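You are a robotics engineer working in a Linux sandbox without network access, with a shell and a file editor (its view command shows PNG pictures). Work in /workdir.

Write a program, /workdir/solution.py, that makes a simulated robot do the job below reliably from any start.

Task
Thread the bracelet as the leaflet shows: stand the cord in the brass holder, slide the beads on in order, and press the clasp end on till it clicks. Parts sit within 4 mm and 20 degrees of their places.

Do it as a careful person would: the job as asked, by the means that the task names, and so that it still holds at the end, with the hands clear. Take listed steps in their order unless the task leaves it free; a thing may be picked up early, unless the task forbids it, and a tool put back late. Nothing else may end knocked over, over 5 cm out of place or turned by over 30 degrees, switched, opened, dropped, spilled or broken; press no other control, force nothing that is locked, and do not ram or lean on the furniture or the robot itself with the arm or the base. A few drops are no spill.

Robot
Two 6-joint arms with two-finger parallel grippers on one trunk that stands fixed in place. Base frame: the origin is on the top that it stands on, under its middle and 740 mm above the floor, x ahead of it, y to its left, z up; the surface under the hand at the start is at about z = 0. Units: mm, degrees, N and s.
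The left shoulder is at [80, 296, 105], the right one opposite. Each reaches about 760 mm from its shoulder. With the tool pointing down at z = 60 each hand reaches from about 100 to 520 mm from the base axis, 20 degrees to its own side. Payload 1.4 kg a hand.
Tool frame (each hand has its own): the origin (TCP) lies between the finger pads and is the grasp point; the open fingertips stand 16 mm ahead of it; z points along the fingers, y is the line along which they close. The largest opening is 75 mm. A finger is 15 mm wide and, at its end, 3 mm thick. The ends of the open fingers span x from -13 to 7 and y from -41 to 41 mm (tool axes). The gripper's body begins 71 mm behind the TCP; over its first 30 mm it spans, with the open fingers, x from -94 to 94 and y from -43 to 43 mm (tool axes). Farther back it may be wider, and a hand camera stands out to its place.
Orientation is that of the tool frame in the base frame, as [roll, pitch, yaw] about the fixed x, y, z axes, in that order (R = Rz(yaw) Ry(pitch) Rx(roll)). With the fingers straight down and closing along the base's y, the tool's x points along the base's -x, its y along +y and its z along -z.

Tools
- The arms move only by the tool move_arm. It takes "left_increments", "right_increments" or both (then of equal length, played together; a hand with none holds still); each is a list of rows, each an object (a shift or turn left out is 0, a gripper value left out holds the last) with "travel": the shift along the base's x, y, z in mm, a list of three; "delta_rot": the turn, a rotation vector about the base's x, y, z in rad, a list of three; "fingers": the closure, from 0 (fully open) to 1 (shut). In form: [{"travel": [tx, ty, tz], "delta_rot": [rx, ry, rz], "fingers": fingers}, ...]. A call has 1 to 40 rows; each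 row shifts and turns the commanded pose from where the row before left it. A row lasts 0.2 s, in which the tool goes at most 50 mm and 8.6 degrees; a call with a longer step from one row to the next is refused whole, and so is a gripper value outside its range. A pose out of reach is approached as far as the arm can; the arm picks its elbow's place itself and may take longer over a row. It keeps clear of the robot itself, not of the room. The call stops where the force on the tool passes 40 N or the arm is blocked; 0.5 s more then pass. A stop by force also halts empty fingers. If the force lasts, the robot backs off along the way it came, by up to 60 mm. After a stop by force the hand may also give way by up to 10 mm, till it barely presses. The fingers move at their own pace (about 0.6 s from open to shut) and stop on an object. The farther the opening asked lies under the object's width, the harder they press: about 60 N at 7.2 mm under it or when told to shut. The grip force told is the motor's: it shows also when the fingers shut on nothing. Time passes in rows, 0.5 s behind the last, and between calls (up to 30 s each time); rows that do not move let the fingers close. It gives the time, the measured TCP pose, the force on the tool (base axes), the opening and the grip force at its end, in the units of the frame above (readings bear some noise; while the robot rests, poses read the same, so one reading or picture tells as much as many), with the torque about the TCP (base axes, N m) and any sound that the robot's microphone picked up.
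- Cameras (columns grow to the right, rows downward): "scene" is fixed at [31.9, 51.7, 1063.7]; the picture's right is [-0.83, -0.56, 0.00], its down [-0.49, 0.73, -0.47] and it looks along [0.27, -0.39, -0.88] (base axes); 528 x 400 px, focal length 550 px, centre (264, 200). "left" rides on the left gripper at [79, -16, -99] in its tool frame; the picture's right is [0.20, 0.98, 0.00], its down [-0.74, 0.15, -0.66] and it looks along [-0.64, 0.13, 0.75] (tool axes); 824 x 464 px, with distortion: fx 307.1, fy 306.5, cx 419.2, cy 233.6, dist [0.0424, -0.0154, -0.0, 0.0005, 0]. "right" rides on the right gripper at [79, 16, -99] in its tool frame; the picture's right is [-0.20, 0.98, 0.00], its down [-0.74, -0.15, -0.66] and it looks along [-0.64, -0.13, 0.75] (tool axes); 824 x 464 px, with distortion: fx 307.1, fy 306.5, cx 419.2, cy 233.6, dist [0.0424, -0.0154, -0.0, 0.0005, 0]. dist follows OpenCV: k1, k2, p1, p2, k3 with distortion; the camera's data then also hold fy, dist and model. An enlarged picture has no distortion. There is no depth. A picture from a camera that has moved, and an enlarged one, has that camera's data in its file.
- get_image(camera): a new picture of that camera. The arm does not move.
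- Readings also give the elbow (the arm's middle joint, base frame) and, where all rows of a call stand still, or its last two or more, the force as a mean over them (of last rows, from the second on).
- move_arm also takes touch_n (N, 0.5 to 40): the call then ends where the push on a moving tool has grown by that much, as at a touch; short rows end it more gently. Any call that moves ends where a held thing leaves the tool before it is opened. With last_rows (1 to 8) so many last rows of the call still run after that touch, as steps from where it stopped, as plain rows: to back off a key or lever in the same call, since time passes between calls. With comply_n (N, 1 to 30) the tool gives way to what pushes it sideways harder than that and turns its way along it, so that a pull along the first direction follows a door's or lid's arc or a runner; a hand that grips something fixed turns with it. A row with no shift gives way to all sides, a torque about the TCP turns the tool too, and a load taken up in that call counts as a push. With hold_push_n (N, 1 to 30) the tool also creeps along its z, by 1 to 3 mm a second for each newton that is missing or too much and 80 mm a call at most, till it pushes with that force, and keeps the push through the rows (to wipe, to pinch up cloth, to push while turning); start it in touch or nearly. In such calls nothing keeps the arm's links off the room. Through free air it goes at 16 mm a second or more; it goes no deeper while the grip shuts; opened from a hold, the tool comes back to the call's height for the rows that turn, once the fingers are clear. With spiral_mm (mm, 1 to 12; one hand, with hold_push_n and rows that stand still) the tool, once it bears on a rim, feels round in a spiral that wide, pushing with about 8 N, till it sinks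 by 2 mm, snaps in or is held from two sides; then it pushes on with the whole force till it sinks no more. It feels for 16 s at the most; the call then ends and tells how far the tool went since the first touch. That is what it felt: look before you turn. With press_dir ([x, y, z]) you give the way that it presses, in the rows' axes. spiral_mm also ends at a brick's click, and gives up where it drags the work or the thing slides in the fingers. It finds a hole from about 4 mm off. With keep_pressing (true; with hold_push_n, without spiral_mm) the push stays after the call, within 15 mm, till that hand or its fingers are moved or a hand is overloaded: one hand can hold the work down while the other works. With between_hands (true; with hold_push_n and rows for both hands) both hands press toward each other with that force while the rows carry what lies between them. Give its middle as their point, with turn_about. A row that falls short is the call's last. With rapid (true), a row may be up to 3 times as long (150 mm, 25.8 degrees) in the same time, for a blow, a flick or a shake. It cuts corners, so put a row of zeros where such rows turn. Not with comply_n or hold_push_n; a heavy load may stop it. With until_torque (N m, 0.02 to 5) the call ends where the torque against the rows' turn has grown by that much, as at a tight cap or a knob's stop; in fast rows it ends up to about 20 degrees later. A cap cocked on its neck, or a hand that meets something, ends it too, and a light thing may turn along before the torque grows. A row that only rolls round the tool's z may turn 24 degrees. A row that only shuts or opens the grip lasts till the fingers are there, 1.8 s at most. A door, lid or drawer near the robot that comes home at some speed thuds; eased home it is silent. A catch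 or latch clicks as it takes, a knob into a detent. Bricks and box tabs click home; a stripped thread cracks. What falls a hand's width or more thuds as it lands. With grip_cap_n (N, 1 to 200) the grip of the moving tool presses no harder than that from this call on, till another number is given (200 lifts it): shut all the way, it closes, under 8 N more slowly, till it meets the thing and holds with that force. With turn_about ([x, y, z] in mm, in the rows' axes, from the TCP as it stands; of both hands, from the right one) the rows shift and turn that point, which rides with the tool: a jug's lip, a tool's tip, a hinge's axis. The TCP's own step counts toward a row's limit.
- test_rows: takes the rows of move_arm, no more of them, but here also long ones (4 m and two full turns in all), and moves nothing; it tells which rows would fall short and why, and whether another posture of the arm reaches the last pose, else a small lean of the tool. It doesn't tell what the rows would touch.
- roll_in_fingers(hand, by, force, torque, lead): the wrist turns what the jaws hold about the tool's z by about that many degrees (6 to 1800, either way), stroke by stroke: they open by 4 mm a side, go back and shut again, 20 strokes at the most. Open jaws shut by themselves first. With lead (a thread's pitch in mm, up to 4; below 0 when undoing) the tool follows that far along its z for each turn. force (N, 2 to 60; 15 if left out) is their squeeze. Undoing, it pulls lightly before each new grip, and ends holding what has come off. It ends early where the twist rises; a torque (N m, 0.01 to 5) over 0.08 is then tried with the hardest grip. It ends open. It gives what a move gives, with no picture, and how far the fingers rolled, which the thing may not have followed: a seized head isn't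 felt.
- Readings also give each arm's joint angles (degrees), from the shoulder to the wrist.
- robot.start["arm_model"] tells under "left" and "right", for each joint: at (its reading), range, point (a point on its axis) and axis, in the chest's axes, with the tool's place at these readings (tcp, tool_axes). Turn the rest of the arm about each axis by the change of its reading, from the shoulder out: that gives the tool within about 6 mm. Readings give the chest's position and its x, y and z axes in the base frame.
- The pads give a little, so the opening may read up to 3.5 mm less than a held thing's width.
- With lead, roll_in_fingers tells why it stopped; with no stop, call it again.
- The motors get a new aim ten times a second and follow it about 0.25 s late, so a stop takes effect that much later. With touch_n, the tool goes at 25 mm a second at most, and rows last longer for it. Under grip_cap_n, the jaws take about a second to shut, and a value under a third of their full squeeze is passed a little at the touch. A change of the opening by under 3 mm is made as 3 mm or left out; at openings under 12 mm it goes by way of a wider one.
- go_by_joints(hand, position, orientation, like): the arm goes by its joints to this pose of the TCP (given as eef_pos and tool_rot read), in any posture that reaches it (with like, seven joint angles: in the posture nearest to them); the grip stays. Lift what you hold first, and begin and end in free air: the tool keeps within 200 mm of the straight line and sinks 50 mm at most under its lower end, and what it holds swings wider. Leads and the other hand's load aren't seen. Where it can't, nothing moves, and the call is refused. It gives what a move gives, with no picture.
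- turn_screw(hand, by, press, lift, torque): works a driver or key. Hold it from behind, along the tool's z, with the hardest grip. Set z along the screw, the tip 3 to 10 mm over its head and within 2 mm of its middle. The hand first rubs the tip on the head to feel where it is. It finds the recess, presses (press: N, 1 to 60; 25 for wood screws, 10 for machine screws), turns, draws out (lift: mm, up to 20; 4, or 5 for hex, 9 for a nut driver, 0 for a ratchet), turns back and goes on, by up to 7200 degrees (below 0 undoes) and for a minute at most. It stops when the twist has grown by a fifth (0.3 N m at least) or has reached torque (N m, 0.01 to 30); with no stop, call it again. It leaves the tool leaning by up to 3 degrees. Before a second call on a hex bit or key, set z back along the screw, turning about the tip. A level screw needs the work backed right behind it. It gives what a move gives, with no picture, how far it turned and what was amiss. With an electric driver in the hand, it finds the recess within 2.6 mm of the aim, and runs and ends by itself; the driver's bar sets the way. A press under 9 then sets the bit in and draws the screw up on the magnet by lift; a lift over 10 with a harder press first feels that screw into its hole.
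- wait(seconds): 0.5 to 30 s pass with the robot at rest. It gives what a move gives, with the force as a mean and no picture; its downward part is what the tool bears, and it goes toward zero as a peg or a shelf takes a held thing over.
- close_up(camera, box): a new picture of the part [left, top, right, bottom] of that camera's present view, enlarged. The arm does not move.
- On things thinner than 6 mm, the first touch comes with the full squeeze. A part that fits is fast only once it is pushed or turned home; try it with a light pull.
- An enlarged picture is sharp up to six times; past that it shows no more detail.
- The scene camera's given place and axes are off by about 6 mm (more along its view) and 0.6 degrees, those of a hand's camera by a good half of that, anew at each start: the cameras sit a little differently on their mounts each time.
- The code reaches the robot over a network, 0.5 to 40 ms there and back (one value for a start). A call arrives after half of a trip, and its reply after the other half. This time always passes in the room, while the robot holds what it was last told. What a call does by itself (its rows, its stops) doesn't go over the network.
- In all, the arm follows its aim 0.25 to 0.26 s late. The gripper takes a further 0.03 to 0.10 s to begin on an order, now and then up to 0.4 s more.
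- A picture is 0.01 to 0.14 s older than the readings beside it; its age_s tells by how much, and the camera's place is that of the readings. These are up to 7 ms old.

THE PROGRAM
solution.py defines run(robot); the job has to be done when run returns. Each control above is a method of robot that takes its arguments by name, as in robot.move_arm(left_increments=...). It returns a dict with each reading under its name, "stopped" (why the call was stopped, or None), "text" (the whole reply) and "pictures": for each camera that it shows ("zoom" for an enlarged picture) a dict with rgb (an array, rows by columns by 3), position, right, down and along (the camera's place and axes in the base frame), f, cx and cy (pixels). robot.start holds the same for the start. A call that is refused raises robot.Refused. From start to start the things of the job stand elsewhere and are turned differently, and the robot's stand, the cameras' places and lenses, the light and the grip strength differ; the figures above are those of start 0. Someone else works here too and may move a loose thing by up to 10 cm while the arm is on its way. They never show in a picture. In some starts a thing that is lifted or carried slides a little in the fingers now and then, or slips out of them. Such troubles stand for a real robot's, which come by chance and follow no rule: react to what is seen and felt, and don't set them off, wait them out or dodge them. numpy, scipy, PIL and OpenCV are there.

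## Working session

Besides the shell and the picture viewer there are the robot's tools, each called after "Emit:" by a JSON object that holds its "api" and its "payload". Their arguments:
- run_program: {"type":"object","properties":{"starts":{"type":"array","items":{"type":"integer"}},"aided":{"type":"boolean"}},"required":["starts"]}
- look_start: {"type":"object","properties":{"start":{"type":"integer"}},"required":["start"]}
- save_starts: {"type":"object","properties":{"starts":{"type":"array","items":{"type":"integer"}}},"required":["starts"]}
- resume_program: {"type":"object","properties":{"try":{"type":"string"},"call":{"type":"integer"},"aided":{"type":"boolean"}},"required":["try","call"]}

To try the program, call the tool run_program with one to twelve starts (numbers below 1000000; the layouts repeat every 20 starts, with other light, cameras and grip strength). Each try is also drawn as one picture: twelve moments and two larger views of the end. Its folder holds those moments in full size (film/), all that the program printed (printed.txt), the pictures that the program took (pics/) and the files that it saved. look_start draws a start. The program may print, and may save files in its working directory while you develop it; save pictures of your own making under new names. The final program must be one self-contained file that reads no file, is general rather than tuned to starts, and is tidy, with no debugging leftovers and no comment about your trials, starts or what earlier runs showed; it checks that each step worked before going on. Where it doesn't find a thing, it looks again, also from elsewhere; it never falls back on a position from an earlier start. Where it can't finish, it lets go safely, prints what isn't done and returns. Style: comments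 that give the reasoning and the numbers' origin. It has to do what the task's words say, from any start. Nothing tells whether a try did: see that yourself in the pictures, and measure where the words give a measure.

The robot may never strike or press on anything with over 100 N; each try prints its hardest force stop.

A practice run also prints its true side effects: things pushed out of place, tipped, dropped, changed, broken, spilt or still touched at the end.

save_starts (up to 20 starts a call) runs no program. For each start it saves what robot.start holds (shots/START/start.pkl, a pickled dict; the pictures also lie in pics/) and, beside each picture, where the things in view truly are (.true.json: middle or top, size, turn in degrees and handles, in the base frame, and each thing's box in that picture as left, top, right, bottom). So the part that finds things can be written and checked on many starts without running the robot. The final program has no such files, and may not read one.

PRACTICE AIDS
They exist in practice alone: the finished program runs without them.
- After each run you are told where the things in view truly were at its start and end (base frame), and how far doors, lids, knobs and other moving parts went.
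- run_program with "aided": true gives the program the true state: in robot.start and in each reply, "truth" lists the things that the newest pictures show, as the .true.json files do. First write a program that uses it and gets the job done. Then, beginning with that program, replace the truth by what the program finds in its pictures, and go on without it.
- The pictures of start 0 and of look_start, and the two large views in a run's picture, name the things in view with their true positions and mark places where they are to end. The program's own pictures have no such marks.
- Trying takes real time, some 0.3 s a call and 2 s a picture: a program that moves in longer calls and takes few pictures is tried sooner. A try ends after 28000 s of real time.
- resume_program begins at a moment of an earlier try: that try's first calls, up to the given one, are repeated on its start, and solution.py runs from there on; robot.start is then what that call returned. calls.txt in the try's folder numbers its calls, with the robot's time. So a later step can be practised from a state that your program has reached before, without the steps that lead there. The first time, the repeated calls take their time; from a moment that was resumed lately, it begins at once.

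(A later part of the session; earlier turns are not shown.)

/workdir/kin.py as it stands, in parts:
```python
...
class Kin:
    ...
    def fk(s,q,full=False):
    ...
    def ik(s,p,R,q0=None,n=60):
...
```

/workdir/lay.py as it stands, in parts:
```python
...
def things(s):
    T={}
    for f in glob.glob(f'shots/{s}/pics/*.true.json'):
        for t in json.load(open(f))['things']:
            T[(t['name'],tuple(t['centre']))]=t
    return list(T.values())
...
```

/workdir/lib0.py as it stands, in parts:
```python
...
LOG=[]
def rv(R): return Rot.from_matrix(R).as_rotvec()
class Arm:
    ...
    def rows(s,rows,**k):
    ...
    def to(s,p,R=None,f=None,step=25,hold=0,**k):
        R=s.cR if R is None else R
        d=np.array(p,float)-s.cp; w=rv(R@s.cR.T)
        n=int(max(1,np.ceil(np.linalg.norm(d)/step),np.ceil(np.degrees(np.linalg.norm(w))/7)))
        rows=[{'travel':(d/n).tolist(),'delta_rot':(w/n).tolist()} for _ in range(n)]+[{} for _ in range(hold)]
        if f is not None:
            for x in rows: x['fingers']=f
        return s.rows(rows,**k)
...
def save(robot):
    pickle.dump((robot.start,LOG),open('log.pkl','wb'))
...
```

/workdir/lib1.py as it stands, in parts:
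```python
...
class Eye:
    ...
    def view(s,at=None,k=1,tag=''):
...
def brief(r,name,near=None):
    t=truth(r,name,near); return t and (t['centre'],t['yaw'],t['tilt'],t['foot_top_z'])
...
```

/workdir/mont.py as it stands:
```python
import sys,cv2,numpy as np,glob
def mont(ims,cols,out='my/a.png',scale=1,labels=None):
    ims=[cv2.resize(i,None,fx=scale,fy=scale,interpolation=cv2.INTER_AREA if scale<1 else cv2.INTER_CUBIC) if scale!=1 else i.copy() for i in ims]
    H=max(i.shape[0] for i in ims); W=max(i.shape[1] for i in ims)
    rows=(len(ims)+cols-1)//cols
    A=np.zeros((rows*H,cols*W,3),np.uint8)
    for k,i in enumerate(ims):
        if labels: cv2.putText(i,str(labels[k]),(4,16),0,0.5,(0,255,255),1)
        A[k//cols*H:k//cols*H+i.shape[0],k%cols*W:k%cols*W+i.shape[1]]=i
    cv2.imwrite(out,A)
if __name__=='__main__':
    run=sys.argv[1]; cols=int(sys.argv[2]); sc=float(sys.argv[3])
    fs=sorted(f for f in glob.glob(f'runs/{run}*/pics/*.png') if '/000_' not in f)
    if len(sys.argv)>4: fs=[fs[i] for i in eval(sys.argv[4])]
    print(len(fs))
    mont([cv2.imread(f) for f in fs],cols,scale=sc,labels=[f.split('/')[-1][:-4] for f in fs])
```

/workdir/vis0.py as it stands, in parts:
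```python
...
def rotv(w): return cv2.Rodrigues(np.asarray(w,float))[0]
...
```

```bash
cd /workdir && cat > t6.py <<'E'
import pickle,numpy as np
from kin import *
np.set_printoptions(precision=2,suppress=True,linewidth=200)
st,L=pickle.load(open('runs/008_start18/log.pkl','rb'))
k=Kin(st,'right')
M=[l for l in L if l[0]=='move']
for m in M[-11:]:
    r=m[4]; q=np.array(r['right_joint angles'])[[0,1,3,4,5,6]]
    p,R,P,A=k.fk(q,True)
    pr=np.array(r['right_eef_pos']); Rr=Rot.from_euler('xyz',r['right_tool_rot'],degrees=True).as_matrix()
    q1,_=k.ik(pr,Rr,q); qc,_=k.ik(m[2],m[3],q)
    J=np.vstack([np.cross(A,p-P).T/1000,A.T])
    F=np.r_[r['right_contact_force'],r['right_ft_torque']]
    print('dq',q1-qc,'tau',J.T@F,'F',F,'fkerr',p-pr)
print(M[-3][4]['text'])
E
python3 t6.py
```

```text
dq [-0.04  0.5  -0.14  0.1  -0.57 -0.23] tau [ 0.08  0.34  0.39  0.16 -0.08  0.02] F [-0.3   0.2  -1.1   0.01  0.04 -0.01] fkerr [-0.23 -0.07  0.07]
dq [ 0.05  0.38 -0.2   0.11 -0.47 -0.18] tau [ 0.17  0.   -0.05 -0.05 -0.1   0.05] F [ 0.    0.6   0.1   0.01  0.01 -0.02] fkerr [0.02 0.14 0.46]
dq [ 0.03  0.13 -1.05 -0.16 -0.44 -0.15] tau [ 0.03 -0.96 -1.32 -0.55  0.02  0.03] F [ 1.2   0.5   3.7   0.01  0.03 -0.01] fkerr [-0.17  0.17 -0.17]
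dq [-0.09 -0.22 -1.14 -0.5  -0.54 -0.29] tau [ 0.13 -1.25 -1.14 -0.17 -0.02 -0.  ] F [-0.6   0.2   3.9   0.    0.02  0.01] fkerr [-0.08  0.16 -0.31]
dq [-0.08 -0.33 -1.41 -0.94 -0.49 -0.25] tau [-0.28 -1.28 -1.61 -0.61  0.2  -0.04] F [ 1.4  -0.5   4.6   0.    0.03  0.02] fkerr [0.17 0.28 0.  ]
dq [-0.07 -0.63 -1.38 -1.51 -0.44 -0.22] tau [-0.02 -1.31 -1.63 -0.63  0.07 -0.05] F [1.1  0.1  4.6  0.   0.01 0.06] fkerr [-0.05  0.22  0.14]
dq [-0.06 -0.85 -1.44 -2.18 -0.41 -0.29] tau [ 0.15 -1.67 -1.71 -0.44 -0.    0.02] F [-0.2   0.4   5.3   0.    0.02  0.  ] fkerr [0.33 0.19 0.21]
dq [-0.02 -0.9  -1.83 -2.26 -0.38 -0.28] tau [ 0.26 -1.67 -1.94 -0.69 -0.05  0.03] F [ 0.5   0.9   5.5   0.01 -0.01  0.02] fkerr [ 0.17 -0.41  0.01]
dq [-0.05 -1.05 -1.98 -2.68 -0.28 -0.27] tau [-0.01 -1.93 -1.98 -0.53  0.08  0.  ] F [-0.1  -0.1   6.    0.02  0.01  0.01] fkerr [-0.36 -0.09 -0.03]
dq [ 0.06 -0.35 -0.59 -0.71 -0.21 -0.3 ] tau [ 0.21  0.01 -0.02 -0.05 -0.09  0.01] F [-0.1   0.6  -0.1  -0.01 -0.04  0.01] fkerr [-0.05 -0.1  -0.08]
dq [-0.32 -1.09  1.99 -1.28 -0.34 -0.62] tau [-0.2  -0.08 -0.7  -0.58  0.18 -0.06] F [ 2.4  -0.1   1.3   0.   -0.01  0.06] fkerr [-0.23  0.12 -0.13]
t: 187.8
left_eef_pos: [398.3, 296.1, 115.3]
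left_tool_rot: [-179.8, -0.9, 179.9]
left_contact_force: [0.3, 0.7, -0.4]
left_mean force: [-0.19, -0.17, -0.13]
left_ft_torque: [0.03, -0.04, 0.02]
left_width: 75.0
left_gripper_force: 0.1
left_joint angles: [0.4, 25.7, 0.0, 75.3, 79.9, 89.7, 0.4]
left_elbow: [194.0, 299.0, 343.0]
right_eef_pos: [384.4, -197.4, 222.0]
right_tool_rot: [179.3, 34.0, -179.6]
right_contact_force: [-0.1, -0.1, 6.0]
right_mean force: [0.95, 0.63, 6.46]
right_ft_torque: [0.02, 0.01, 0.01]
right_width: 14.5
right_gripper_force: 14.4
right_joint angles: [20.5, -3.0, 0.0, 88.7, 61.8, 100.4, 16.8]
right_elbow: [66.0, -298.0, 369.1]
right joints allow a turn about the tool's z of: [100.0, -140.0]
chest position: [0.1, -0.1, 105.0]
chest axes: [[1.0, 0.0, 0.0001], [0.0, 1.0, 0.0], [-0.0001, 0.0, 1.0]]
```

```bash
cd /workdir && cat > exp.py <<'E'
def run(robot):
    R=Arm(robot,'right'); E=Eye(robot,R); name='clasp'; top=np.array([377.5,-200.5,210])
    R.cp=np.array([371.28,-202.64,219.31])
    def show():
        E.view(top,4,tag=('on',name)); print('ON',brief({'truth':LOG[-2][4]},name,top),brief({'truth':LOG[-2][4]},'bracelet cord'))
    R.rows([{'fingers':1}],grip_cap_n=45); show()
    for n in (8,12,18,25):
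        r=R.rows([{}]*10,hold_push_n=n,press_dir=[0,0,-1]); show(); print(r['text'][-600:])
        if 'click' in r['text']: break
    save(robot)
E
cat lib0.py vis0.py lib1.py exp.py > solution.py
```

```text
(no output)
```

Emit:
{"api": "resume_program", "payload": {"try": "008_start18", "call": 220, "aided": true}}

```text
start 18: the program ran to its end; ended at 192 s after 10 calls; force stops 0; side effects: thread clasp is still touched; picture: runs/009_start18/film.png
truly, at the start (base frame, mm): silver ribbed spacer middle [257.0, -33.0, 9.0], turned -74.0 degrees; teal ceramic bead middle [225.0, -345.0, 11.0], turned -97.0 degrees; gold barrel bead middle [211.0, -39.0, 10.0], turned -103.0 degrees; red ceramic bead middle [271.0, -342.0, 11.0], turned -68.0 degrees; crystal barrel middle [222.0, -126.0, 14.0], turned -70.0 degrees; red ceramic bead middle [219.0, -257.0, 11.0], turned -89.0 degrees; gold barrel bead middle [268.0, -120.0, 10.0], turned -82.0 degrees; teal ceramic bead middle [268.0, -298.0, 11.0], turned -105.0 degrees; silver ribbed spacer middle [216.0, -83.0, 9.0], turned -66.0 degrees; brown bracelet cord middle [366.0, -81.0, 104.0], turned -91.0 degrees; silver clasp end middle [264.0, -254.0, 12.0], turned -86.0 degrees; oak spacer tube middle [425.0, 175.0, 60.0], turned -90.0 degrees; spring comb middle [367.0, 175.0, 60.0], turned -90.0 degrees; plain loom side middle [432.0, 380.0, 6.0], turned -90.0 degrees; bolted loom side middle [317.0, 380.0, 61.0], turned -90.0 degrees; oak parts rack middle [367.0, 175.0, 18.0], turned -90.0 degrees
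truly, at the end (base frame, mm): teal ceramic bead middle [225.0, -345.0, 11.0], turned -97.0 degrees; gold barrel bead middle [211.0, -39.0, 10.0], turned -103.0 degrees; red ceramic bead middle [389.0, -196.0, 73.0], turned -85.0 degrees; crystal barrel middle [393.0, -193.0, 89.0], turned -90.0 degrees; red ceramic bead middle [219.0, -257.0, 11.0], turned -89.0 degrees; gold barrel bead middle [387.0, -196.0, 61.0], turned -91.0 degrees; teal ceramic bead middle [384.0, -197.0, 50.0], turned -103.0 degrees; silver ribbed spacer middle [217.0, -83.0, 9.0], turned -66.0 degrees; brown bracelet cord middle [399.0, -191.0, 111.0], turned -90.0 degrees; silver clasp end middle [422.0, -183.0, 204.0], turned -88.0 degrees; oak spacer tube middle [425.0, 175.0, 60.0], turned -90.0 degrees; spring comb middle [367.0, 175.0, 60.0], turned -90.0 degrees; plain loom side middle [432.0, 380.0, 6.0], turned -90.0 degrees; bolted loom side middle [317.0, 380.0, 61.0], turned -90.0 degrees; oak parts rack middle [367.0, 175.0, 18.0], turned -90.0 degrees; red roller knob middle [367.0, 102.0, 10.0], turned -90.0 degrees
[ 0.  -0.9 10. ] w 14.0 q [ 20.4  -4.9  92.9  55.4 100.5  16.8] {}
ON ([402.0, -193.0, 206.0], -89.0, 6, [198.0, 215.0]) ([389.0, -196.0, 111.0], -90.0, 8, [14.0, 209.0])
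left_joint angles: [0.4, 25.7, 0.0, 75.3, 79.9, 89.7, 0.4]
left_elbow: [194.1, 298.9, 343.0]
right_eef_pos: [393.7, -194.7, 218.7]
right_tool_rot: [177.7, 37.8, 179.3]
right_contact_force: [0.0, -0.9, 10.0]
right_mean force: [0.9, 0.85, 10.47]
right_ft_torque: [-0.02, -0.01, 0.0]
right_width: 14.0
right_gripper_force: 40.1
right_joint angles: [20.4, -4.9, 0.0, 92.9, 55.4, 100.5, 16.8]
right_elbow: [58.0, -301.2, 368.1]
right joints allow a turn about the tool's z of: [100.0, -140.0]
chest position: [0.1, -0.1, 105.0]
chest axes: [[1.0, 0.0, 0.0001], [0.0, 1.0, -0.0001], [-0.0001, 0.0001, 1.0]]
r t 189.2 cmd [ 371.28 -202.64  219.31] err [29.82 11.24 -3.41] [  4.23 -12.32  -0.18] F [-3.2 -0.8 15.5] w 14.0 q [ 20.6  -7.3  97.8  48.5 100.6  16.9] {}
ON ([410.0, -190.0, 205.0], -89.0, 4, [197.0, 214.0]) ([393.0, -195.0, 111.0], -90.0, 11, [14.0, 208.0])
_joint angles: [0.4, 25.7, 0.0, 75.3, 79.9, 89.7, 0.4]
left_elbow: [194.1, 298.9, 343.0]
right_eef_pos: [401.1, -191.4, 215.9]
right_tool_rot: [175.6, 41.9, 178.0]
right_contact_force: [-3.2, -0.8, 15.5]
right_mean force: [-1.53, 0.21, 14.39]
right_ft_torque: [-0.01, -0.01, 0.01]
right_width: 14.0
right_gripper_force: 40.7
right_joint angles: [20.6, -7.3, 0.0, 97.8, 48.5, 100.6, 16.9]
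right_elbow: [48.1, -305.0, 366.9]
right joints allow a turn about the tool's z of: [100.0, -140.0]
chest position: [0.1, -0.1, 105.0]
chest axes: [[1.0, 0.0, 0.0002], [0.0, 1.0, -0.0001], [-0.0002, 0.0001, 1.0]]
r t 191.8 cmd [ 371.28 -202.64  219.31] err [ 41.62  17.34 -12.91] [  6.05 -16.9    0.05] F [-5.6  0.8 18.4] w 14.0 q [ 20.8  -9.  104.1  39.  100.6  16.9] {}
ON ([422.0, -183.0, 204.0], -88.0, 11, [194.0, 213.0]) ([399.0, -191.0, 111.0], -90.0, 15, [15.0, 207.0])
oint angles: [0.4, 25.7, 0.0, 75.3, 79.9, 89.7, 0.4]
left_elbow: [194.1, 298.9, 343.0]
right_eef_pos: [412.9, -185.3, 206.4]
right_tool_rot: [172.8, 46.4, 176.3]
right_contact_force: [-5.6, 0.8, 18.4]
right_mean force: [-4.71, -0.02, 18.36]
right_ft_torque: [-0.11, -0.05, -0.03]
right_width: 14.0
right_gripper_force: 41.1
right_joint angles: [20.8, -9.0, 0.0, 104.1, 39.0, 100.6, 16.9]
right_elbow: [39.9, -307.9, 366.0]
right joints allow a turn about the tool's z of: [100.0, -140.0]
chest position: [0.1, -0.1, 105.0]
chest axes: [[1.0, 0.0, 0.0003], [0.0, 1.0, -0.0001], [-0.0003, 0.0001, 1.0]]
```

```bash
cd /workdir && sed -n '/^class Kin/,/def margin/p' kin.py > kin0.py && cat > exp.py <<'E'
def run(robot):
    R=Arm(robot,'right'); E=Eye(robot,R); name='clasp'; top=np.array([377.5,-200.5,210])
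    R.cp=np.array([371.28,-202.64,219.31]); R.cR=Rot.from_rotvec(-np.radians([0.68,-0.87,0.36])).as_matrix()@R.R
    st=pickle.load(open('/workdir/shots/18/start.pkl','rb')) if 'arm_model' not in robot.start else robot.start
    K=Kin(st,'right')
    def show():
        E.view(top,4,tag=('on',name)); print('ON',brief({'truth':LOG[-2][4]},name,top),brief({'truth':LOG[-2][4]},'bracelet cord'))
    R.rows([{'fingers':1}],grip_cap_n=45); show()
    g=np.array([5,0,14.5]); p0=R.p+[-2.5,-1,0]; R0=R.cR.copy(); c0=p0+R0@g
    q0,_=K.ik(p0,R0,R.q); _,_,P,A=K.fk(q0,True); Jz=np.cross(A,c0-P)[:,2]/1000
    stiff=np.array([80,80,80,10,10,10.]); et=np.zeros(3); er=np.zeros(3)
    for F in np.arange(4,34,2.):
        pc,Rc=K.fk(q0-np.degrees(Jz*F/stiff))
        r=R.to(pc+et,rotv(er)@Rc,step=5,hold=2); show()
        e=c0-(R.p+R.R@g); w=rv(R0@R.R.T); print('F',F,r.get('right_mean force'),'e',e,np.degrees(w),r.get('heard'))
        e[2]=0; et+=.6*(e-np.cross(w,R.R@g)); er+=.6*w
        if 'click' in r['text']: print(r['text']); break
    R.to(p0,R0,step=5,hold=2); show()
    R.to(p0+[0,0,8],R0,step=2,hold=2); show()
    save(robot)
E
cat lib0.py kin0.py vis0.py lib1.py exp.py > solution.py
```

```text
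(no output)
```

Emit:
{"api": "resume_program", "payload": {"try": "008_start18", "call": 220, "aided": true}}

```text
start 18: the program ran to its end; ended at 207 s after 36 calls; force stops 0; side effects: thread clasp is still touched; picture: runs/010_start18/film.png
truly, at the start (base frame, mm): silver ribbed spacer middle [257.0, -33.0, 9.0], turned -74.0 degrees; teal ceramic bead middle [225.0, -345.0, 11.0], turned -97.0 degrees; gold barrel bead middle [211.0, -39.0, 10.0], turned -103.0 degrees; red ceramic bead middle [271.0, -342.0, 11.0], turned -68.0 degrees; crystal barrel middle [222.0, -126.0, 14.0], turned -70.0 degrees; red ceramic bead middle [219.0, -257.0, 11.0], turned -89.0 degrees; gold barrel bead middle [268.0, -120.0, 10.0], turned -82.0 degrees; teal ceramic bead middle [268.0, -298.0, 11.0], turned -105.0 degrees; silver ribbed spacer middle [216.0, -83.0, 9.0], turned -66.0 degrees; brown bracelet cord middle [366.0, -81.0, 104.0], turned -91.0 degrees; silver clasp end middle [264.0, -254.0, 12.0], turned -86.0 degrees; oak spacer tube middle [425.0, 175.0, 60.0], turned -90.0 degrees; spring comb middle [367.0, 175.0, 60.0], turned -90.0 degrees; plain loom side middle [432.0, 380.0, 6.0], turned -90.0 degrees; bolted loom side middle [317.0, 380.0, 61.0], turned -90.0 degrees; oak parts rack middle [367.0, 175.0, 18.0], turned -90.0 degrees
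truly, at the end (base frame, mm): teal ceramic bead middle [225.0, -345.0, 11.0], turned -97.0 degrees; gold barrel bead middle [211.0, -39.0, 10.0], turned -103.0 degrees; red ceramic bead middle [377.0, -201.0, 72.0], turned -85.0 degrees; crystal barrel middle [376.0, -200.0, 89.0], turned -90.0 degrees; red ceramic bead middle [219.0, -257.0, 11.0], turned -89.0 degrees; gold barrel bead middle [378.0, -200.0, 60.0], turned -92.0 degrees; teal ceramic bead middle [377.0, -200.0, 48.0], turned -104.0 degrees; silver ribbed spacer middle [217.0, -83.0, 9.0], turned -66.0 degrees; brown bracelet cord middle [377.0, -200.0, 112.0], turned -90.0 degrees; silver clasp end middle [377.0, -200.0, 207.0], turned -90.0 degrees; oak spacer tube middle [425.0, 175.0, 60.0], turned -90.0 degrees; spring comb middle [367.0, 175.0, 60.0], turned -90.0 degrees; plain loom side middle [432.0, 380.0, 6.0], turned -90.0 degrees; bolted loom side middle [317.0, 380.0, 61.0], turned -90.0 degrees; oak parts rack middle [367.0, 175.0, 18.0], turned -90.0 degrees; red roller knob middle [367.0, 102.0, 10.0], turned -90.0 degrees
5.0 cmd [ 334.58 -213.73  171.29] err [35.32 12.13 47.91] [  5.35 -14.97  -0.11] F [-0.9  0.6 18.1] w 14.0 q [ 20.7  -0.3  84.6  69.5 100.4  17.3] {}
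ON ([377.0, -200.0, 207.0], -90.0, 0, [199.0, 215.0]) ([377.0, -200.0, 112.0], -90.0, 0, [14.0, 209.0])
F 22.0 [-1.01, 0.14, 17.84] e [2.79 0.07 5.43] [-0.12 -0.72 -0.07] None
r t 196.1 cmd [ 331.64 -214.74  167.58] err [37.96 13.44 49.22] [  5.63 -15.83  -0.13] F [-1.2 -0.4 20.8] w 14.0 q [ 20.7   0.   84.8  69.5 100.5  17.4] {}
ON ([377.0, -200.0, 207.0], -90.0, 0, [199.0, 215.0]) ([377.0, -200.0, 112.0], -90.0, 0, [14.0, 209.0])
F 24.0 [-0.64, 0.11, 18.54] e [ 3.19 -0.18  7.85] [ 0.06 -1.11  0.03] None
r t 197.3 cmd [ 328.83 -215.95  164.05] err [40.97 14.55 50.45] [  5.81 -16.46  -0.19] F [ 0.1 -0.3 19.7] w 14.0 q [ 20.7   0.2  85.   69.5 100.6  17.6] {}
ON ([377.0, -200.0, 207.0], -90.0, 0, [199.0, 215.0]) ([377.0, -200.0, 112.0], -90.0, 0, [14.0, 209.0])
F 26.0 [-0.58, 0.22, 19.74] e [ 3.1  -0.03 10.16] [ 0.25 -1.51  0.12] None
r t 198.5 cmd [ 325.87 -217.11  160.72] err [43.73 15.61 53.28] [  6.18 -17.53  -0.18] F [-0.9  0.6 20.9] w 14.0 q [ 20.7  -0.2  85.6  69.  100.6  17.4] {}
ON ([377.0, -200.0, 207.0], -90.0, 0, [199.0, 215.0]) ([377.0, -200.0, 112.0], -90.0, 0, [14.0, 209.0])
F 28.0 [-0.69, 0.28, 20.95] e [ 3.22  0.04 10.65] [ 0.15 -1.21  0.08] None
r t 199.6 cmd [ 322.99 -218.23  157.59] err [46.61 16.43 55.81] [  6.5  -18.69  -0.26] F [-0.7  0.1 22. ] w 14.0 q [ 20.7  -0.4  85.9  68.7 100.6  17.5] {}
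ON ([377.0, -200.0, 207.0], -90.0, 0, [199.0, 215.0]) ([377.0, -200.0, 112.0], -90.0, 0, [14.0, 209.0])
F 30.0 [-1.29, 0.73, 22.36] e [ 3.17  0.35 11.24] [ 0.15 -1.01  0.18] None
r t 200.8 cmd [ 320.08 -219.18  154.66] err [49.32 17.88 58.54] [  6.87 -19.85  -0.11] F [-0.3 -0.2 23.6] w 14.0 q [ 20.8  -0.5  86.1  68.5 100.6  17.4] {}
ON ([377.0, -200.0, 207.0], -90.0, 0, [199.0, 215.0]) ([377.0, -200.0, 112.0], -90.0, 0, [14.0, 209.0])
F 32.0 [-0.85, 0.84, 24.36] e [ 3.34 -0.16 11.44] [ 0.15 -0.91 -0.02] None
r t 205.4 cmd [ 372.5 -201.5  224.6] err [-0.3  0.8 -2.2] [-0.15  1.01 -0.18] F [2.4 0.7 0.6] w 14.0 q [ 20.7   0.9  82.6  70.8 100.6  17.5] {}
ON ([377.0, -200.0, 207.0], -90.0, 0, [199.0, 215.0]) ([377.0, -200.0, 112.0], -90.0, 0, [14.0, 209.0])
r t 207.3 cmd [ 372.5 -201.5  232.6] err [-0.4  1.2 -9.9] [-0.63  2.3  -0.11] F [ 0.3 -1.2 -6.4] w 14.0 q [ 20.8   2.3  80.6  72.7 100.6  17.5] {}
ON ([377.0, -200.0, 207.0], -90.0, 0, [199.0, 215.0]) ([377.0, -200.0, 112.0], -90.0, 0, [14.0, 209.0])
```

```bash
cd /workdir && grep -E "^(F|ON)" runs/010*/printed.txt | cut -c1-200; python3 mont.py 010 4 0.45 "[0,3,6,8,10,12,15,17]"
```

```text
ON ([380.0, -199.0, 210.0], -89.0, 1, [201.0, 218.0]) ([379.0, -200.0, 113.0], -90.0, 1, [15.0, 210.0])
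ON ([376.0, -201.0, 209.0], -89.0, 1, [201.0, 217.0]) ([377.0, -201.0, 113.0], -90.0, 0, [15.0, 210.0])
F 4.0 [-1.0, -0.63, 2.4] e [ 1.51 -0.05  0.52] [-0.13 -0.42 -0.47] None
ON ([377.0, -201.0, 209.0], -90.0, 1, [201.0, 217.0]) ([377.0, -201.0, 113.0], -90.0, 0, [15.0, 210.0])
F 6.0 [-0.93, -0.21, 4.55] e [ 1.04 -0.63  1.02] [-0.13 -0.52  0.03] None
ON ([378.0, -201.0, 209.0], -90.0, 0, [201.0, 217.0]) ([378.0, -201.0, 113.0], -90.0, 0, [15.0, 210.0])
F 8.0 [-0.3, -0.01, 6.81] e [-0.17 -0.28  1.3 ] [ 0.04 -0.11  0.13] None
ON ([378.0, -201.0, 209.0], -90.0, 0, [201.0, 217.0]) ([378.0, -201.0, 113.0], -90.0, 0, [15.0, 210.0])
F 10.0 [-0.65, 0.22, 7.81] e [ 0.03 -0.21  1.61] [-0.05 -0.12 -0.02] None
ON ([377.0, -200.0, 207.0], -90.0, 1, [199.0, 215.0]) ([377.0, -200.0, 112.0], -90.0, 0, [14.0, 209.0])
F 12.0 [0.17, 0.46, 9.89] e [ 1.42 -1.01  3.64] [-0.03 -0.82 -0.02] snap, snap
ON ([377.0, -200.0, 207.0], -90.0, 0, [199.0, 215.0]) ([377.0, -200.0, 112.0], -90.0, 0, [14.0, 209.0])
F 14.0 [0.94, 0.28, 12.12] e [ 1.59 -0.76  3.93] [-0.21 -0.72 -0.01] None
ON ([377.0, -200.0, 207.0], -90.0, 0, [199.0, 215.0]) ([377.0, -200.0, 112.0], -90.0, 0, [14.0, 209.0])
F 16.0 [0.14, 0.0, 13.06] e [ 2.22 -0.53  4.34] [-0.12 -0.82  0.03] None
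ON ([377.0, -200.0, 207.0], -90.0, 0, [199.0, 215.0]) ([377.0, -200.0, 112.0], -90.0, 0, [14.0, 209.0])
F 18.0 [0.01, 0.42, 16.25] e [ 2.21 -0.26  4.62] [-0.22 -0.42 -0.01] None
ON ([377.0, -200.0, 207.0], -90.0, 0, [199.0, 215.0]) ([377.0, -200.0, 112.0], -90.0, 0, [14.0, 209.0])
F 20.0 [-1.26, -0.28, 15.93] e [ 2.79 -0.23  5.03] [-0.12 -0.72  0.03] None
ON ([377.0, -200.0, 207.0], -90.0, 0, [199.0, 215.0]) ([377.0, -200.0, 112.0], -90.0, 0, [14.0, 209.0])
F 22.0 [-1.01, 0.14, 17.84] e [2.79 0.07 5.43] [-0.12 -0.72 -0.07] None
ON ([377.0, -200.0, 207.0], -90.0, 0, [199.0, 215.0]) ([377.0, -200.0, 112.0], -90.0, 0, [14.0, 209.0])
F 24.0 [-0.64, 0.11, 18.54] e [ 3.19 -0.18  7.85] [ 0.06 -1.11  0.03] None
ON ([377.0, -200.0, 207.0], -90.0, 0, [199.0, 215.0]) ([377.0, -200.0, 112.0], -90.0, 0, [14.0, 209.0])
F 26.0 [-0.58, 0.22, 19.74] e [ 3.1  -0.03 10.16] [ 0.25 -1.51  0.12] None
ON ([377.0, -200.0, 207.0], -90.0, 0, [199.0, 215.0]) ([377.0, -200.0, 112.0], -90.0, 0, [14.0, 209.0])
F 28.0 [-0.69, 0.28, 20.95] e [ 3.22  0.04 10.65] [ 0.15 -1.21  0.08] None
ON ([377.0, -200.0, 207.0], -90.0, 0, [199.0, 215.0]) ([377.0, -200.0, 112.0], -90.0, 0, [14.0, 209.0])
F 30.0 [-1.29, 0.73, 22.36] e [ 3.17  0.35 11.24] [ 0.15 -1.01  0.18] None
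ON ([377.0, -200.0, 207.0], -90.0, 0, [199.0, 215.0]) ([377.0, -200.0, 112.0], -90.0, 0, [14.0, 209.0])
F 32.0 [-0.85, 0.84, 24.36] e [ 3.34 -0.16 11.44] [ 0.15 -0.91 -0.02] None
ON ([377.0, -200.0, 207.0], -90.0, 0, [199.0, 215.0]) ([377.0, -200.0, 112.0], -90.0, 0, [14.0, 209.0])
ON ([377.0, -200.0, 207.0], -90.0, 0, [199.0, 215.0]) ([377.0, -200.0, 112.0], -90.0, 0, [14.0, 209.0])
8
```

View /workdir/my/a.png

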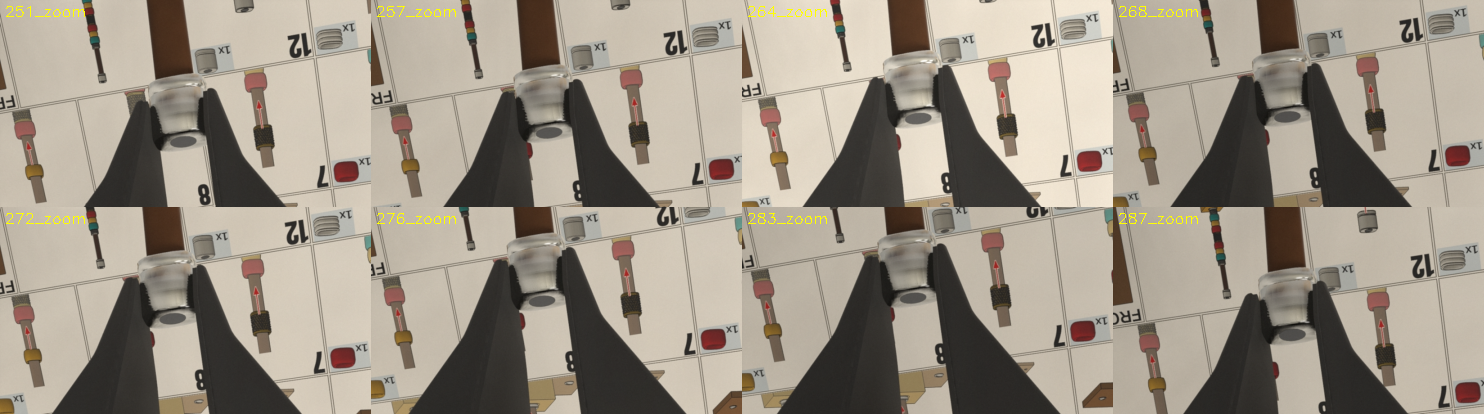

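```bash
cd /workdir && grep -n -i -E "snap|click|heard" runs/00[6789]*/printed.txt runs/010*/printed.txt | cut -c1-300; grep -E "^ON" runs/009*/printed.txt; python3 - <<'E'
import pickle
st,L=pickle.load(open('runs/010_start18/log.pkl','rb'))
for l in L:
    if l[0]=='move' and l[4].get('heard'): print(l[4]['text'][-400:])
pics=[l for l in L if l[0]=='pic']
for t in pics[-1][4]:
    if 'cord' in t['name'] or 'clasp' in t['name']: print(t)
E
ls my | head -50; ls runs/008*/pics | tail -30
```

```text
runs/008_start18/printed.txt:71:r t 58.7 cmd [ 371.56 -203.07  214.69] err [ 1.44  0.07 -1.19] [-0.2   0.01  0.04] F [0.8 1.  0.1] w 32.0 q [19.9 -2.  88.1 65.7 99.6 16.3] {'heard': 'thud'}
runs/008_start18/printed.txt:101:r t 82.5 cmd [ 374.07 -198.96  153.81] err [-0.57 -0.74  1.49] [-0.02  0.24  0.33] F [0.4 0.5 0.1] w 31.8 q [ 20.8  -2.3 101.4  54.8 100.4  17. ] {'heard': 'thud'}
runs/008_start18/printed.txt:136:r t 108.7 cmd [ 375.81 -201.78  177.39] err [-0.21  0.48 -0.39] [-0.08  0.08  0.18] F [2.  0.  0.1] w 31.8 q [20.1 -2.9 97.5 57.6 99.7 16.4] {'heard': 'thud'}
runs/008_start18/printed.txt:170:r t 133.3 cmd [ 375.16 -200.78  215.89] err [-0.66 -0.42  0.31] [-0.04  0.15  0.07] F [0.9 1.3 0.8] w 31.8 q [ 20.6   0.9  84.   69.4 100.7  17. ] {'heard': 'thud'}
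runs/010_start18/printed.txt:15:r t 188.3 cmd [ 350.61 -207.14  192.74] err [20.69  6.64 28.26] [ 2.75 -8.55 -0.15] F [0.1 0.7 9.6] w 14.0 q [ 20.8   0.3  83.5  70.1 100.4  17.4] {'heard': 'snap, snap'}
runs/010_start18/printed.txt:17:F 12.0 [0.17, 0.46, 9.89] e [ 1.42 -1.01  3.64] [-0.03 -0.82 -0.02] snap, snap
ON ([380.0, -199.0, 210.0], -89.0, 1, [201.0, 218.0]) ([379.0, -200.0, 113.0], -90.0, 1, [15.0, 210.0])
ON ([392.0, -196.0, 208.0], -90.0, 5, [200.0, 217.0]) ([384.0, -198.0, 112.0], -89.0, 5, [15.0, 210.0])
ON ([402.0, -193.0, 206.0], -89.0, 6, [198.0, 215.0]) ([389.0, -196.0, 111.0], -90.0, 8, [14.0, 209.0])
ON ([410.0, -190.0, 205.0], -89.0, 4, [197.0, 214.0]) ([393.0, -195.0, 111.0], -90.0, 11, [14.0, 208.0])
ON ([422.0, -183.0, 204.0], -88.0, 11, [194.0, 213.0]) ([399.0, -191.0, 111.0], -90.0, 15, [15.0, 207.0])
force: [0.17, 0.46, 9.89]
right_ft_torque: [0.04, -0.06, -0.02]
right_width: 14.0
right_gripper_force: 40.3
right_joint angles: [20.8, 0.3, 0.0, 83.5, 70.1, 100.4, 17.4]
right_elbow: [79.8, -292.0, 369.0]
right joints allow a turn about the tool's z of: [100.0, -140.0]
chest position: [0.1, -0.1, 105.0]
chest axes: [[1.0, 0.0, 0.0001], [0.0, 1.0, -0.0001], [-0.0001, 0.0001, 1.0]]
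heard: snap, snap
{'name': 'brown bracelet cord', 'centre': [377.0, -200.0, 112.0], 'size': [15.0, 11.0, 195.0], 'yaw': -90.0, 'tilt': 0, 'foot_top_z': [14.0, 209.0]}
{'name': 'silver clasp end', 'centre': [377.0, -200.0, 207.0], 'size': [15.0, 11.0, 16.0], 'yaw': -90.0, 'tilt': 0, 'foot_top_z': [199.0, 215.0]}
a.png
b.png
o0.png
o1.png
o10.png
o11.png
o12.png
o13.png
o14.png
o15.png
o16.png
o17.png
o18.png
o19.png
o2.png
o3.png
o4.png
o5.png
o6.png
o7.png
o8.png
o9.png
poses005.pkl
sc0.png
sc1.png
sc2.png
sc3.png
sc4.png
231_zoom.json
231_zoom.png
233_zoom.json
233_zoom.png
235_zoom.json
235_zoom.png
238_zoom.json
238_zoom.png
240_zoom.json
240_zoom.png
243_zoom.json
243_zoom.png
245_zoom.json
245_zoom.png
248_zoom.json
248_zoom.png
250_zoom.json
250_zoom.png
252_zoom.json
252_zoom.png
254_zoom.json
254_zoom.png
256_zoom.json
256_zoom.png
259_zoom.json
259_zoom.png
261_zoom.json
261_zoom.png
264_right.json
264_right.png
```

```bash
cd /workdir && python3 - <<'E'
import pickle,cv2
from vis0 import *
st,L=pickle.load(open('runs/008_start18/log.pkl','rb'))
pics=[l for l in L if l[0]=='pic']
print([(i,p[2] if isinstance(p[2],str) else p[2][:2]) for i,p in enumerate(pics)])
im=pics[-1][3]['rgb'][:,:,::-1]
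cv2.imwrite('my/a.png',cv2.resize(im[::-1,::-1],None,fx=1.8,fy=1.8,interpolation=cv2.INTER_CUBIC))
E
```

```text
[(0, 'tips'), (1, 'wide'), (2, 'wide'), (3, 'block'), (4, 'block'), (5, 'block'), (6, 'foot'), (7, 'cordheld'), (8, 'holder'), (9, 'holder'), (10, 'ins'), (11, 'ins'), (12, 'ins'), (13, 'wide'), (14, ('far', 'spacer')), (15, 'wide'), (16, ('hover', 'spacer')), (17, 'wide'), (18, ('at', 'spacer')), (19, ('grip', 'spacer')), (20, ('lift', 'spacer')), (21, ('over', 'spacer')), (22, ('over', 'spacer')), (23, ('over', 'spacer')), (24, ('over', 'spacer')), (25, ('on', 'spacer')), (26, 'wide'), (27, 'wide'), (28, 'wide'), (29, ('far', 'teal')), (30, 'wide'), (31, ('hover', 'teal')), (32, 'wide'), (33, ('at', 'teal')), (34, ('grip', 'teal')), (35, ('lift', 'teal')), (36, ('over', 'teal')), (37, ('over', 'teal')), (38, ('on', 'teal')), (39, 'wide'), (40, 'wide'), (41, 'wide'), (42, ('far', 'gold')), (43, 'wide'), (44, ('hover', 'gold')), (45, 'wide'), (46, ('at', 'gold')), (47, ('grip', 'gold')), (48, ('lift', 'gold')), (49, ('over', 'gold')), (50, ('over', 'gold')), (51, ('over', 'gold')), (52, ('over', 'gold')), (53, ('on', 'gold')), (54, 'wide'), (55, 'wide'), (56, 'wide'), (57, ('far', 'red')), (58, 'wide'), (59, ('hover', 'red')), (60, 'wide'), (61, ('at', 'red')), (62, ('grip', 'red')), (63, ('lift', 'red')), (64, ('over', 'red')), (65, ('over', 'red')), (66, ('over', 'red')), (67, ('over', 'red')), (68, ('on', 'red')), (69, 'wide'), (70, 'wide'), (71, 'wide'), (72, ('far', 'crystal')), (73, 'wide'), (74, ('hover', 'crystal')), (75, 'wide'), (76, ('at', 'crystal')), (77, ('grip', 'crystal')), (78, ('lift', 'crystal')), (79, ('over', 'crystal')), (80, ('over', 'crystal')), (81, ('over', 'crystal')), (82, ('over', 'crystal')), (83, ('on', 'crystal')), (84, 'wide'),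 (85, 'wide'), (86, 'wide'), (87, ('far', 'clasp')), (88, 'wide'), (89, ('hover', 'clasp')), (90, 'wide'), (91, ('at', 'clasp')), (92, ('grip', 'clasp')), (93, ('lift', 'clasp')), (94, ('over', 'clasp')), (95, ('over', 'clasp')), (96, ('over', 'clasp')), (97, ('over', 'clasp')), (98, ('on', 'clasp')), (99, ('on', 'clasp')), (100, ('on', 'clasp')), (101, ('on', 'clasp')), (102, ('on', 'clasp')), (103, ('on', 'clasp')), (104, ('on', 'clasp')), (105, 'wide')]
```

View /workdir/my/a.png

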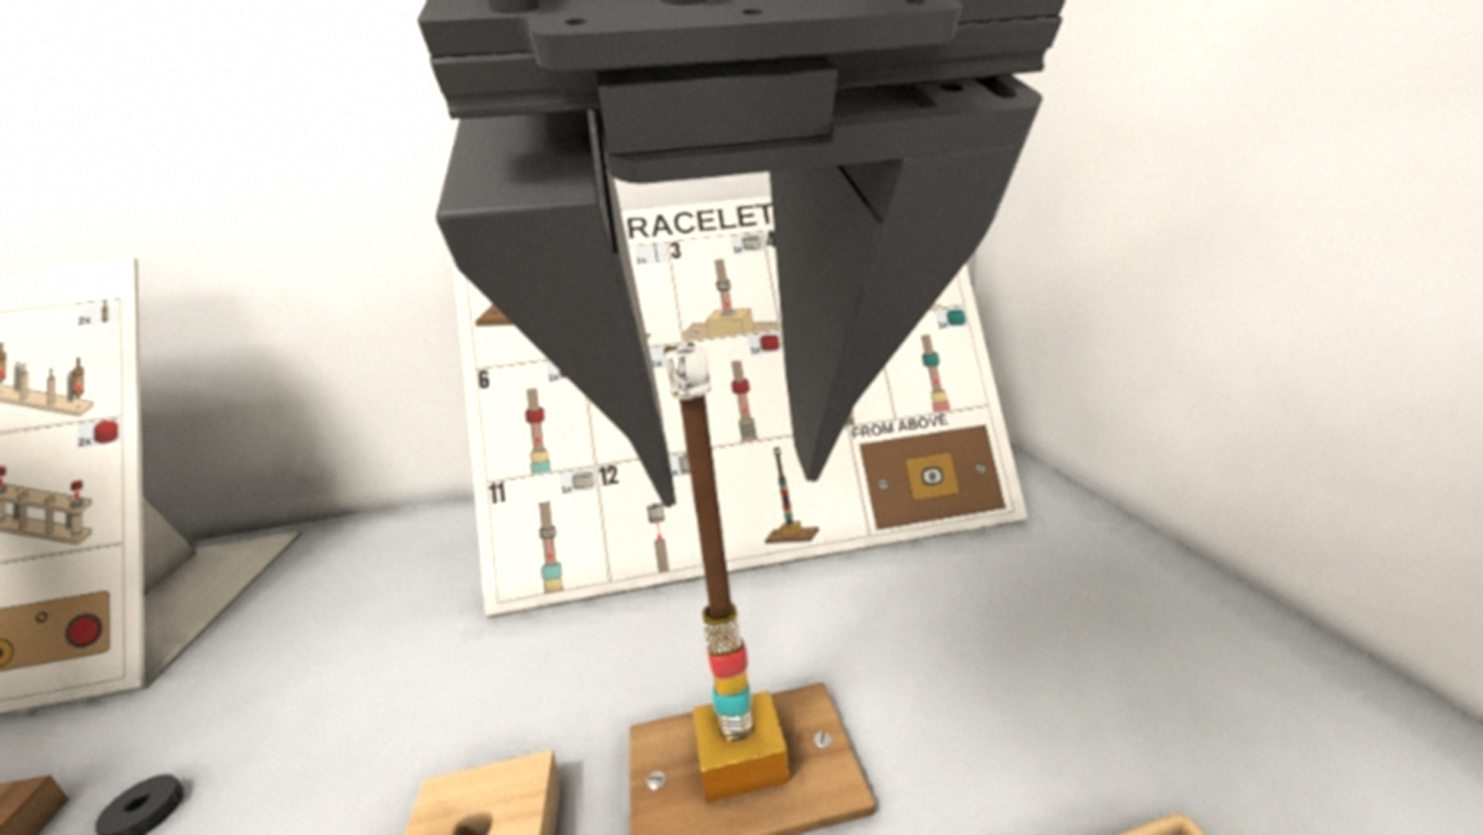

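```bash
cd /workdir
cat lay.py; cat > t7.py <<'E'
import pickle,numpy as np
from kin import *
from lay import things
np.set_printoptions(precision=0,suppress=True,linewidth=200)
st=pickle.load(open('shots/2/start.pkl','rb')); K=Kin(st,'right'); print(K.rng, K.pt)
for s in range(20):
    T=things(s); print(s,[ (t['name'][:12],t['centre'][:2],t['yaw']) for t in T if 'cord' in t['name']], len([t for t in T if any(k in t['name'] for k in('bead','ribbed','crystal','clasp'))]))
E
python3 t7.py 2>&1 | tail -40
```

```text
import json,glob,numpy as np,pickle,cv2
def things(s):
    T={}
    for f in glob.glob(f'shots/{s}/pics/*.true.json'):
        for t in json.load(open(f))['things']:
            T[(t['name'],tuple(t['centre']))]=t
    return list(T.values())
if __name__=='__main__':
    names={}
    for s in range(20):
        for t in things(s): names.setdefault(t['name'],set()).add(tuple(t['size']))
    print(names)
    for s in range(20):
        d=pickle.load(open(f'shots/{s}/start.pkl','rb')); p=d['pictures']['scene']
        xs=np.arange(700,50,-1.);ys=np.arange(250,-600,-1.)
        X,Y=np.meshgrid(xs,ys,indexing='ij')
        P=np.stack([X,Y,np.full_like(X,8)],-1)-p['position']
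        z=P@p['along']; u=p['cx']+p['f']*(P@p['right'])/z; v=p['cy']+p['f']*(P@p['down'])/z
        o=cv2.remap(p['rgb'][:,:,::-1],(u-.5).astype('f4'),(v-.5).astype('f4'),cv2.INTER_CUBIC)
        for x in range(100,700,100): cv2.line(o,(0,700-x),(850,700-x),(255,255,0),1)
        for y in range(-500,300,100): cv2.line(o,(250-y,0),(250-y,650),(255,255,0) if y else (0,0,255),1)
        cv2.imwrite(f'my/o{s}.png',o)
    from mont import mont
    mont([cv2.imread(f'my/o{s}.png')[100:600,50:] for s in range(20)],4,scale=0.55,labels=range(20))
[[-148.  173.]
 [ -88.  118.]
 [   2.  175.]
 [ -88.   88.]
 [   2.  178.]
 [-118.  118.]] [[  60. -300.   64.]
 [  80. -300.  105.]
 [ 198. -299.  341.]
 [ 450. -297.  358.]
 [ 486. -297.  282.]
 [ 445. -297.  248.]]
0 [('brown bracel', [440.0, -250.0], -92.0)] 12
1 [('brown bracel', [453.0, -25.0], -99.0), ('beech cord b', [453.0, -25.0], -99.0)] 1
2 [('brown bracel', [482.0, -96.0], -95.0)] 10
3 [('brown bracel', [378.0, -75.0], -85.0)] 10
4 [('brown bracel', [462.0, 2.0], -100.0)] 10
5 [('brown bracel', [473.0, -137.0], -107.0)] 10
6 [('brown bracel', [301.0, 87.0], -80.0)] 11
7 [('brown bracel', [406.0, -61.0], -91.0)] 9
8 [('brown bracel', [472.0, -121.0], -76.0)] 9
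9 [('brown bracel', [375.0, -128.0], -66.0)] 10
10 [('brown bracel', [450.0, -113.0], -72.0)] 10
11 [('brown bracel', [415.0, -100.0], -113.0)] 10
12 [('brown bracel', [388.0, 75.0], -90.0)] 10
13 [('brown bracel', [433.0, -96.0], -90.0)] 8
14 [('brown bracel', [394.0, -19.0], -108.0)] 7
15 [('brown bracel', [430.0, -92.0], -80.0)] 10
16 [('brown bracel', [356.0, 22.0], -75.0)] 12
17 [('brown bracel', [440.0, -63.0], -63.0)] 7
18 [('brown bracel', [366.0, -81.0], -91.0)] 10
19 [('brown bracel', [351.0, -11.0], -64.0)] 10
```

```bash
cd /workdir && python3 - <<'E'
import cv2
from mont import mont
mont([cv2.imread(f'my/o{s}.png')[100:620,100:800] for s in range(20)],4,scale=0.62,labels=range(20))
E
```

```text
(no output)
```

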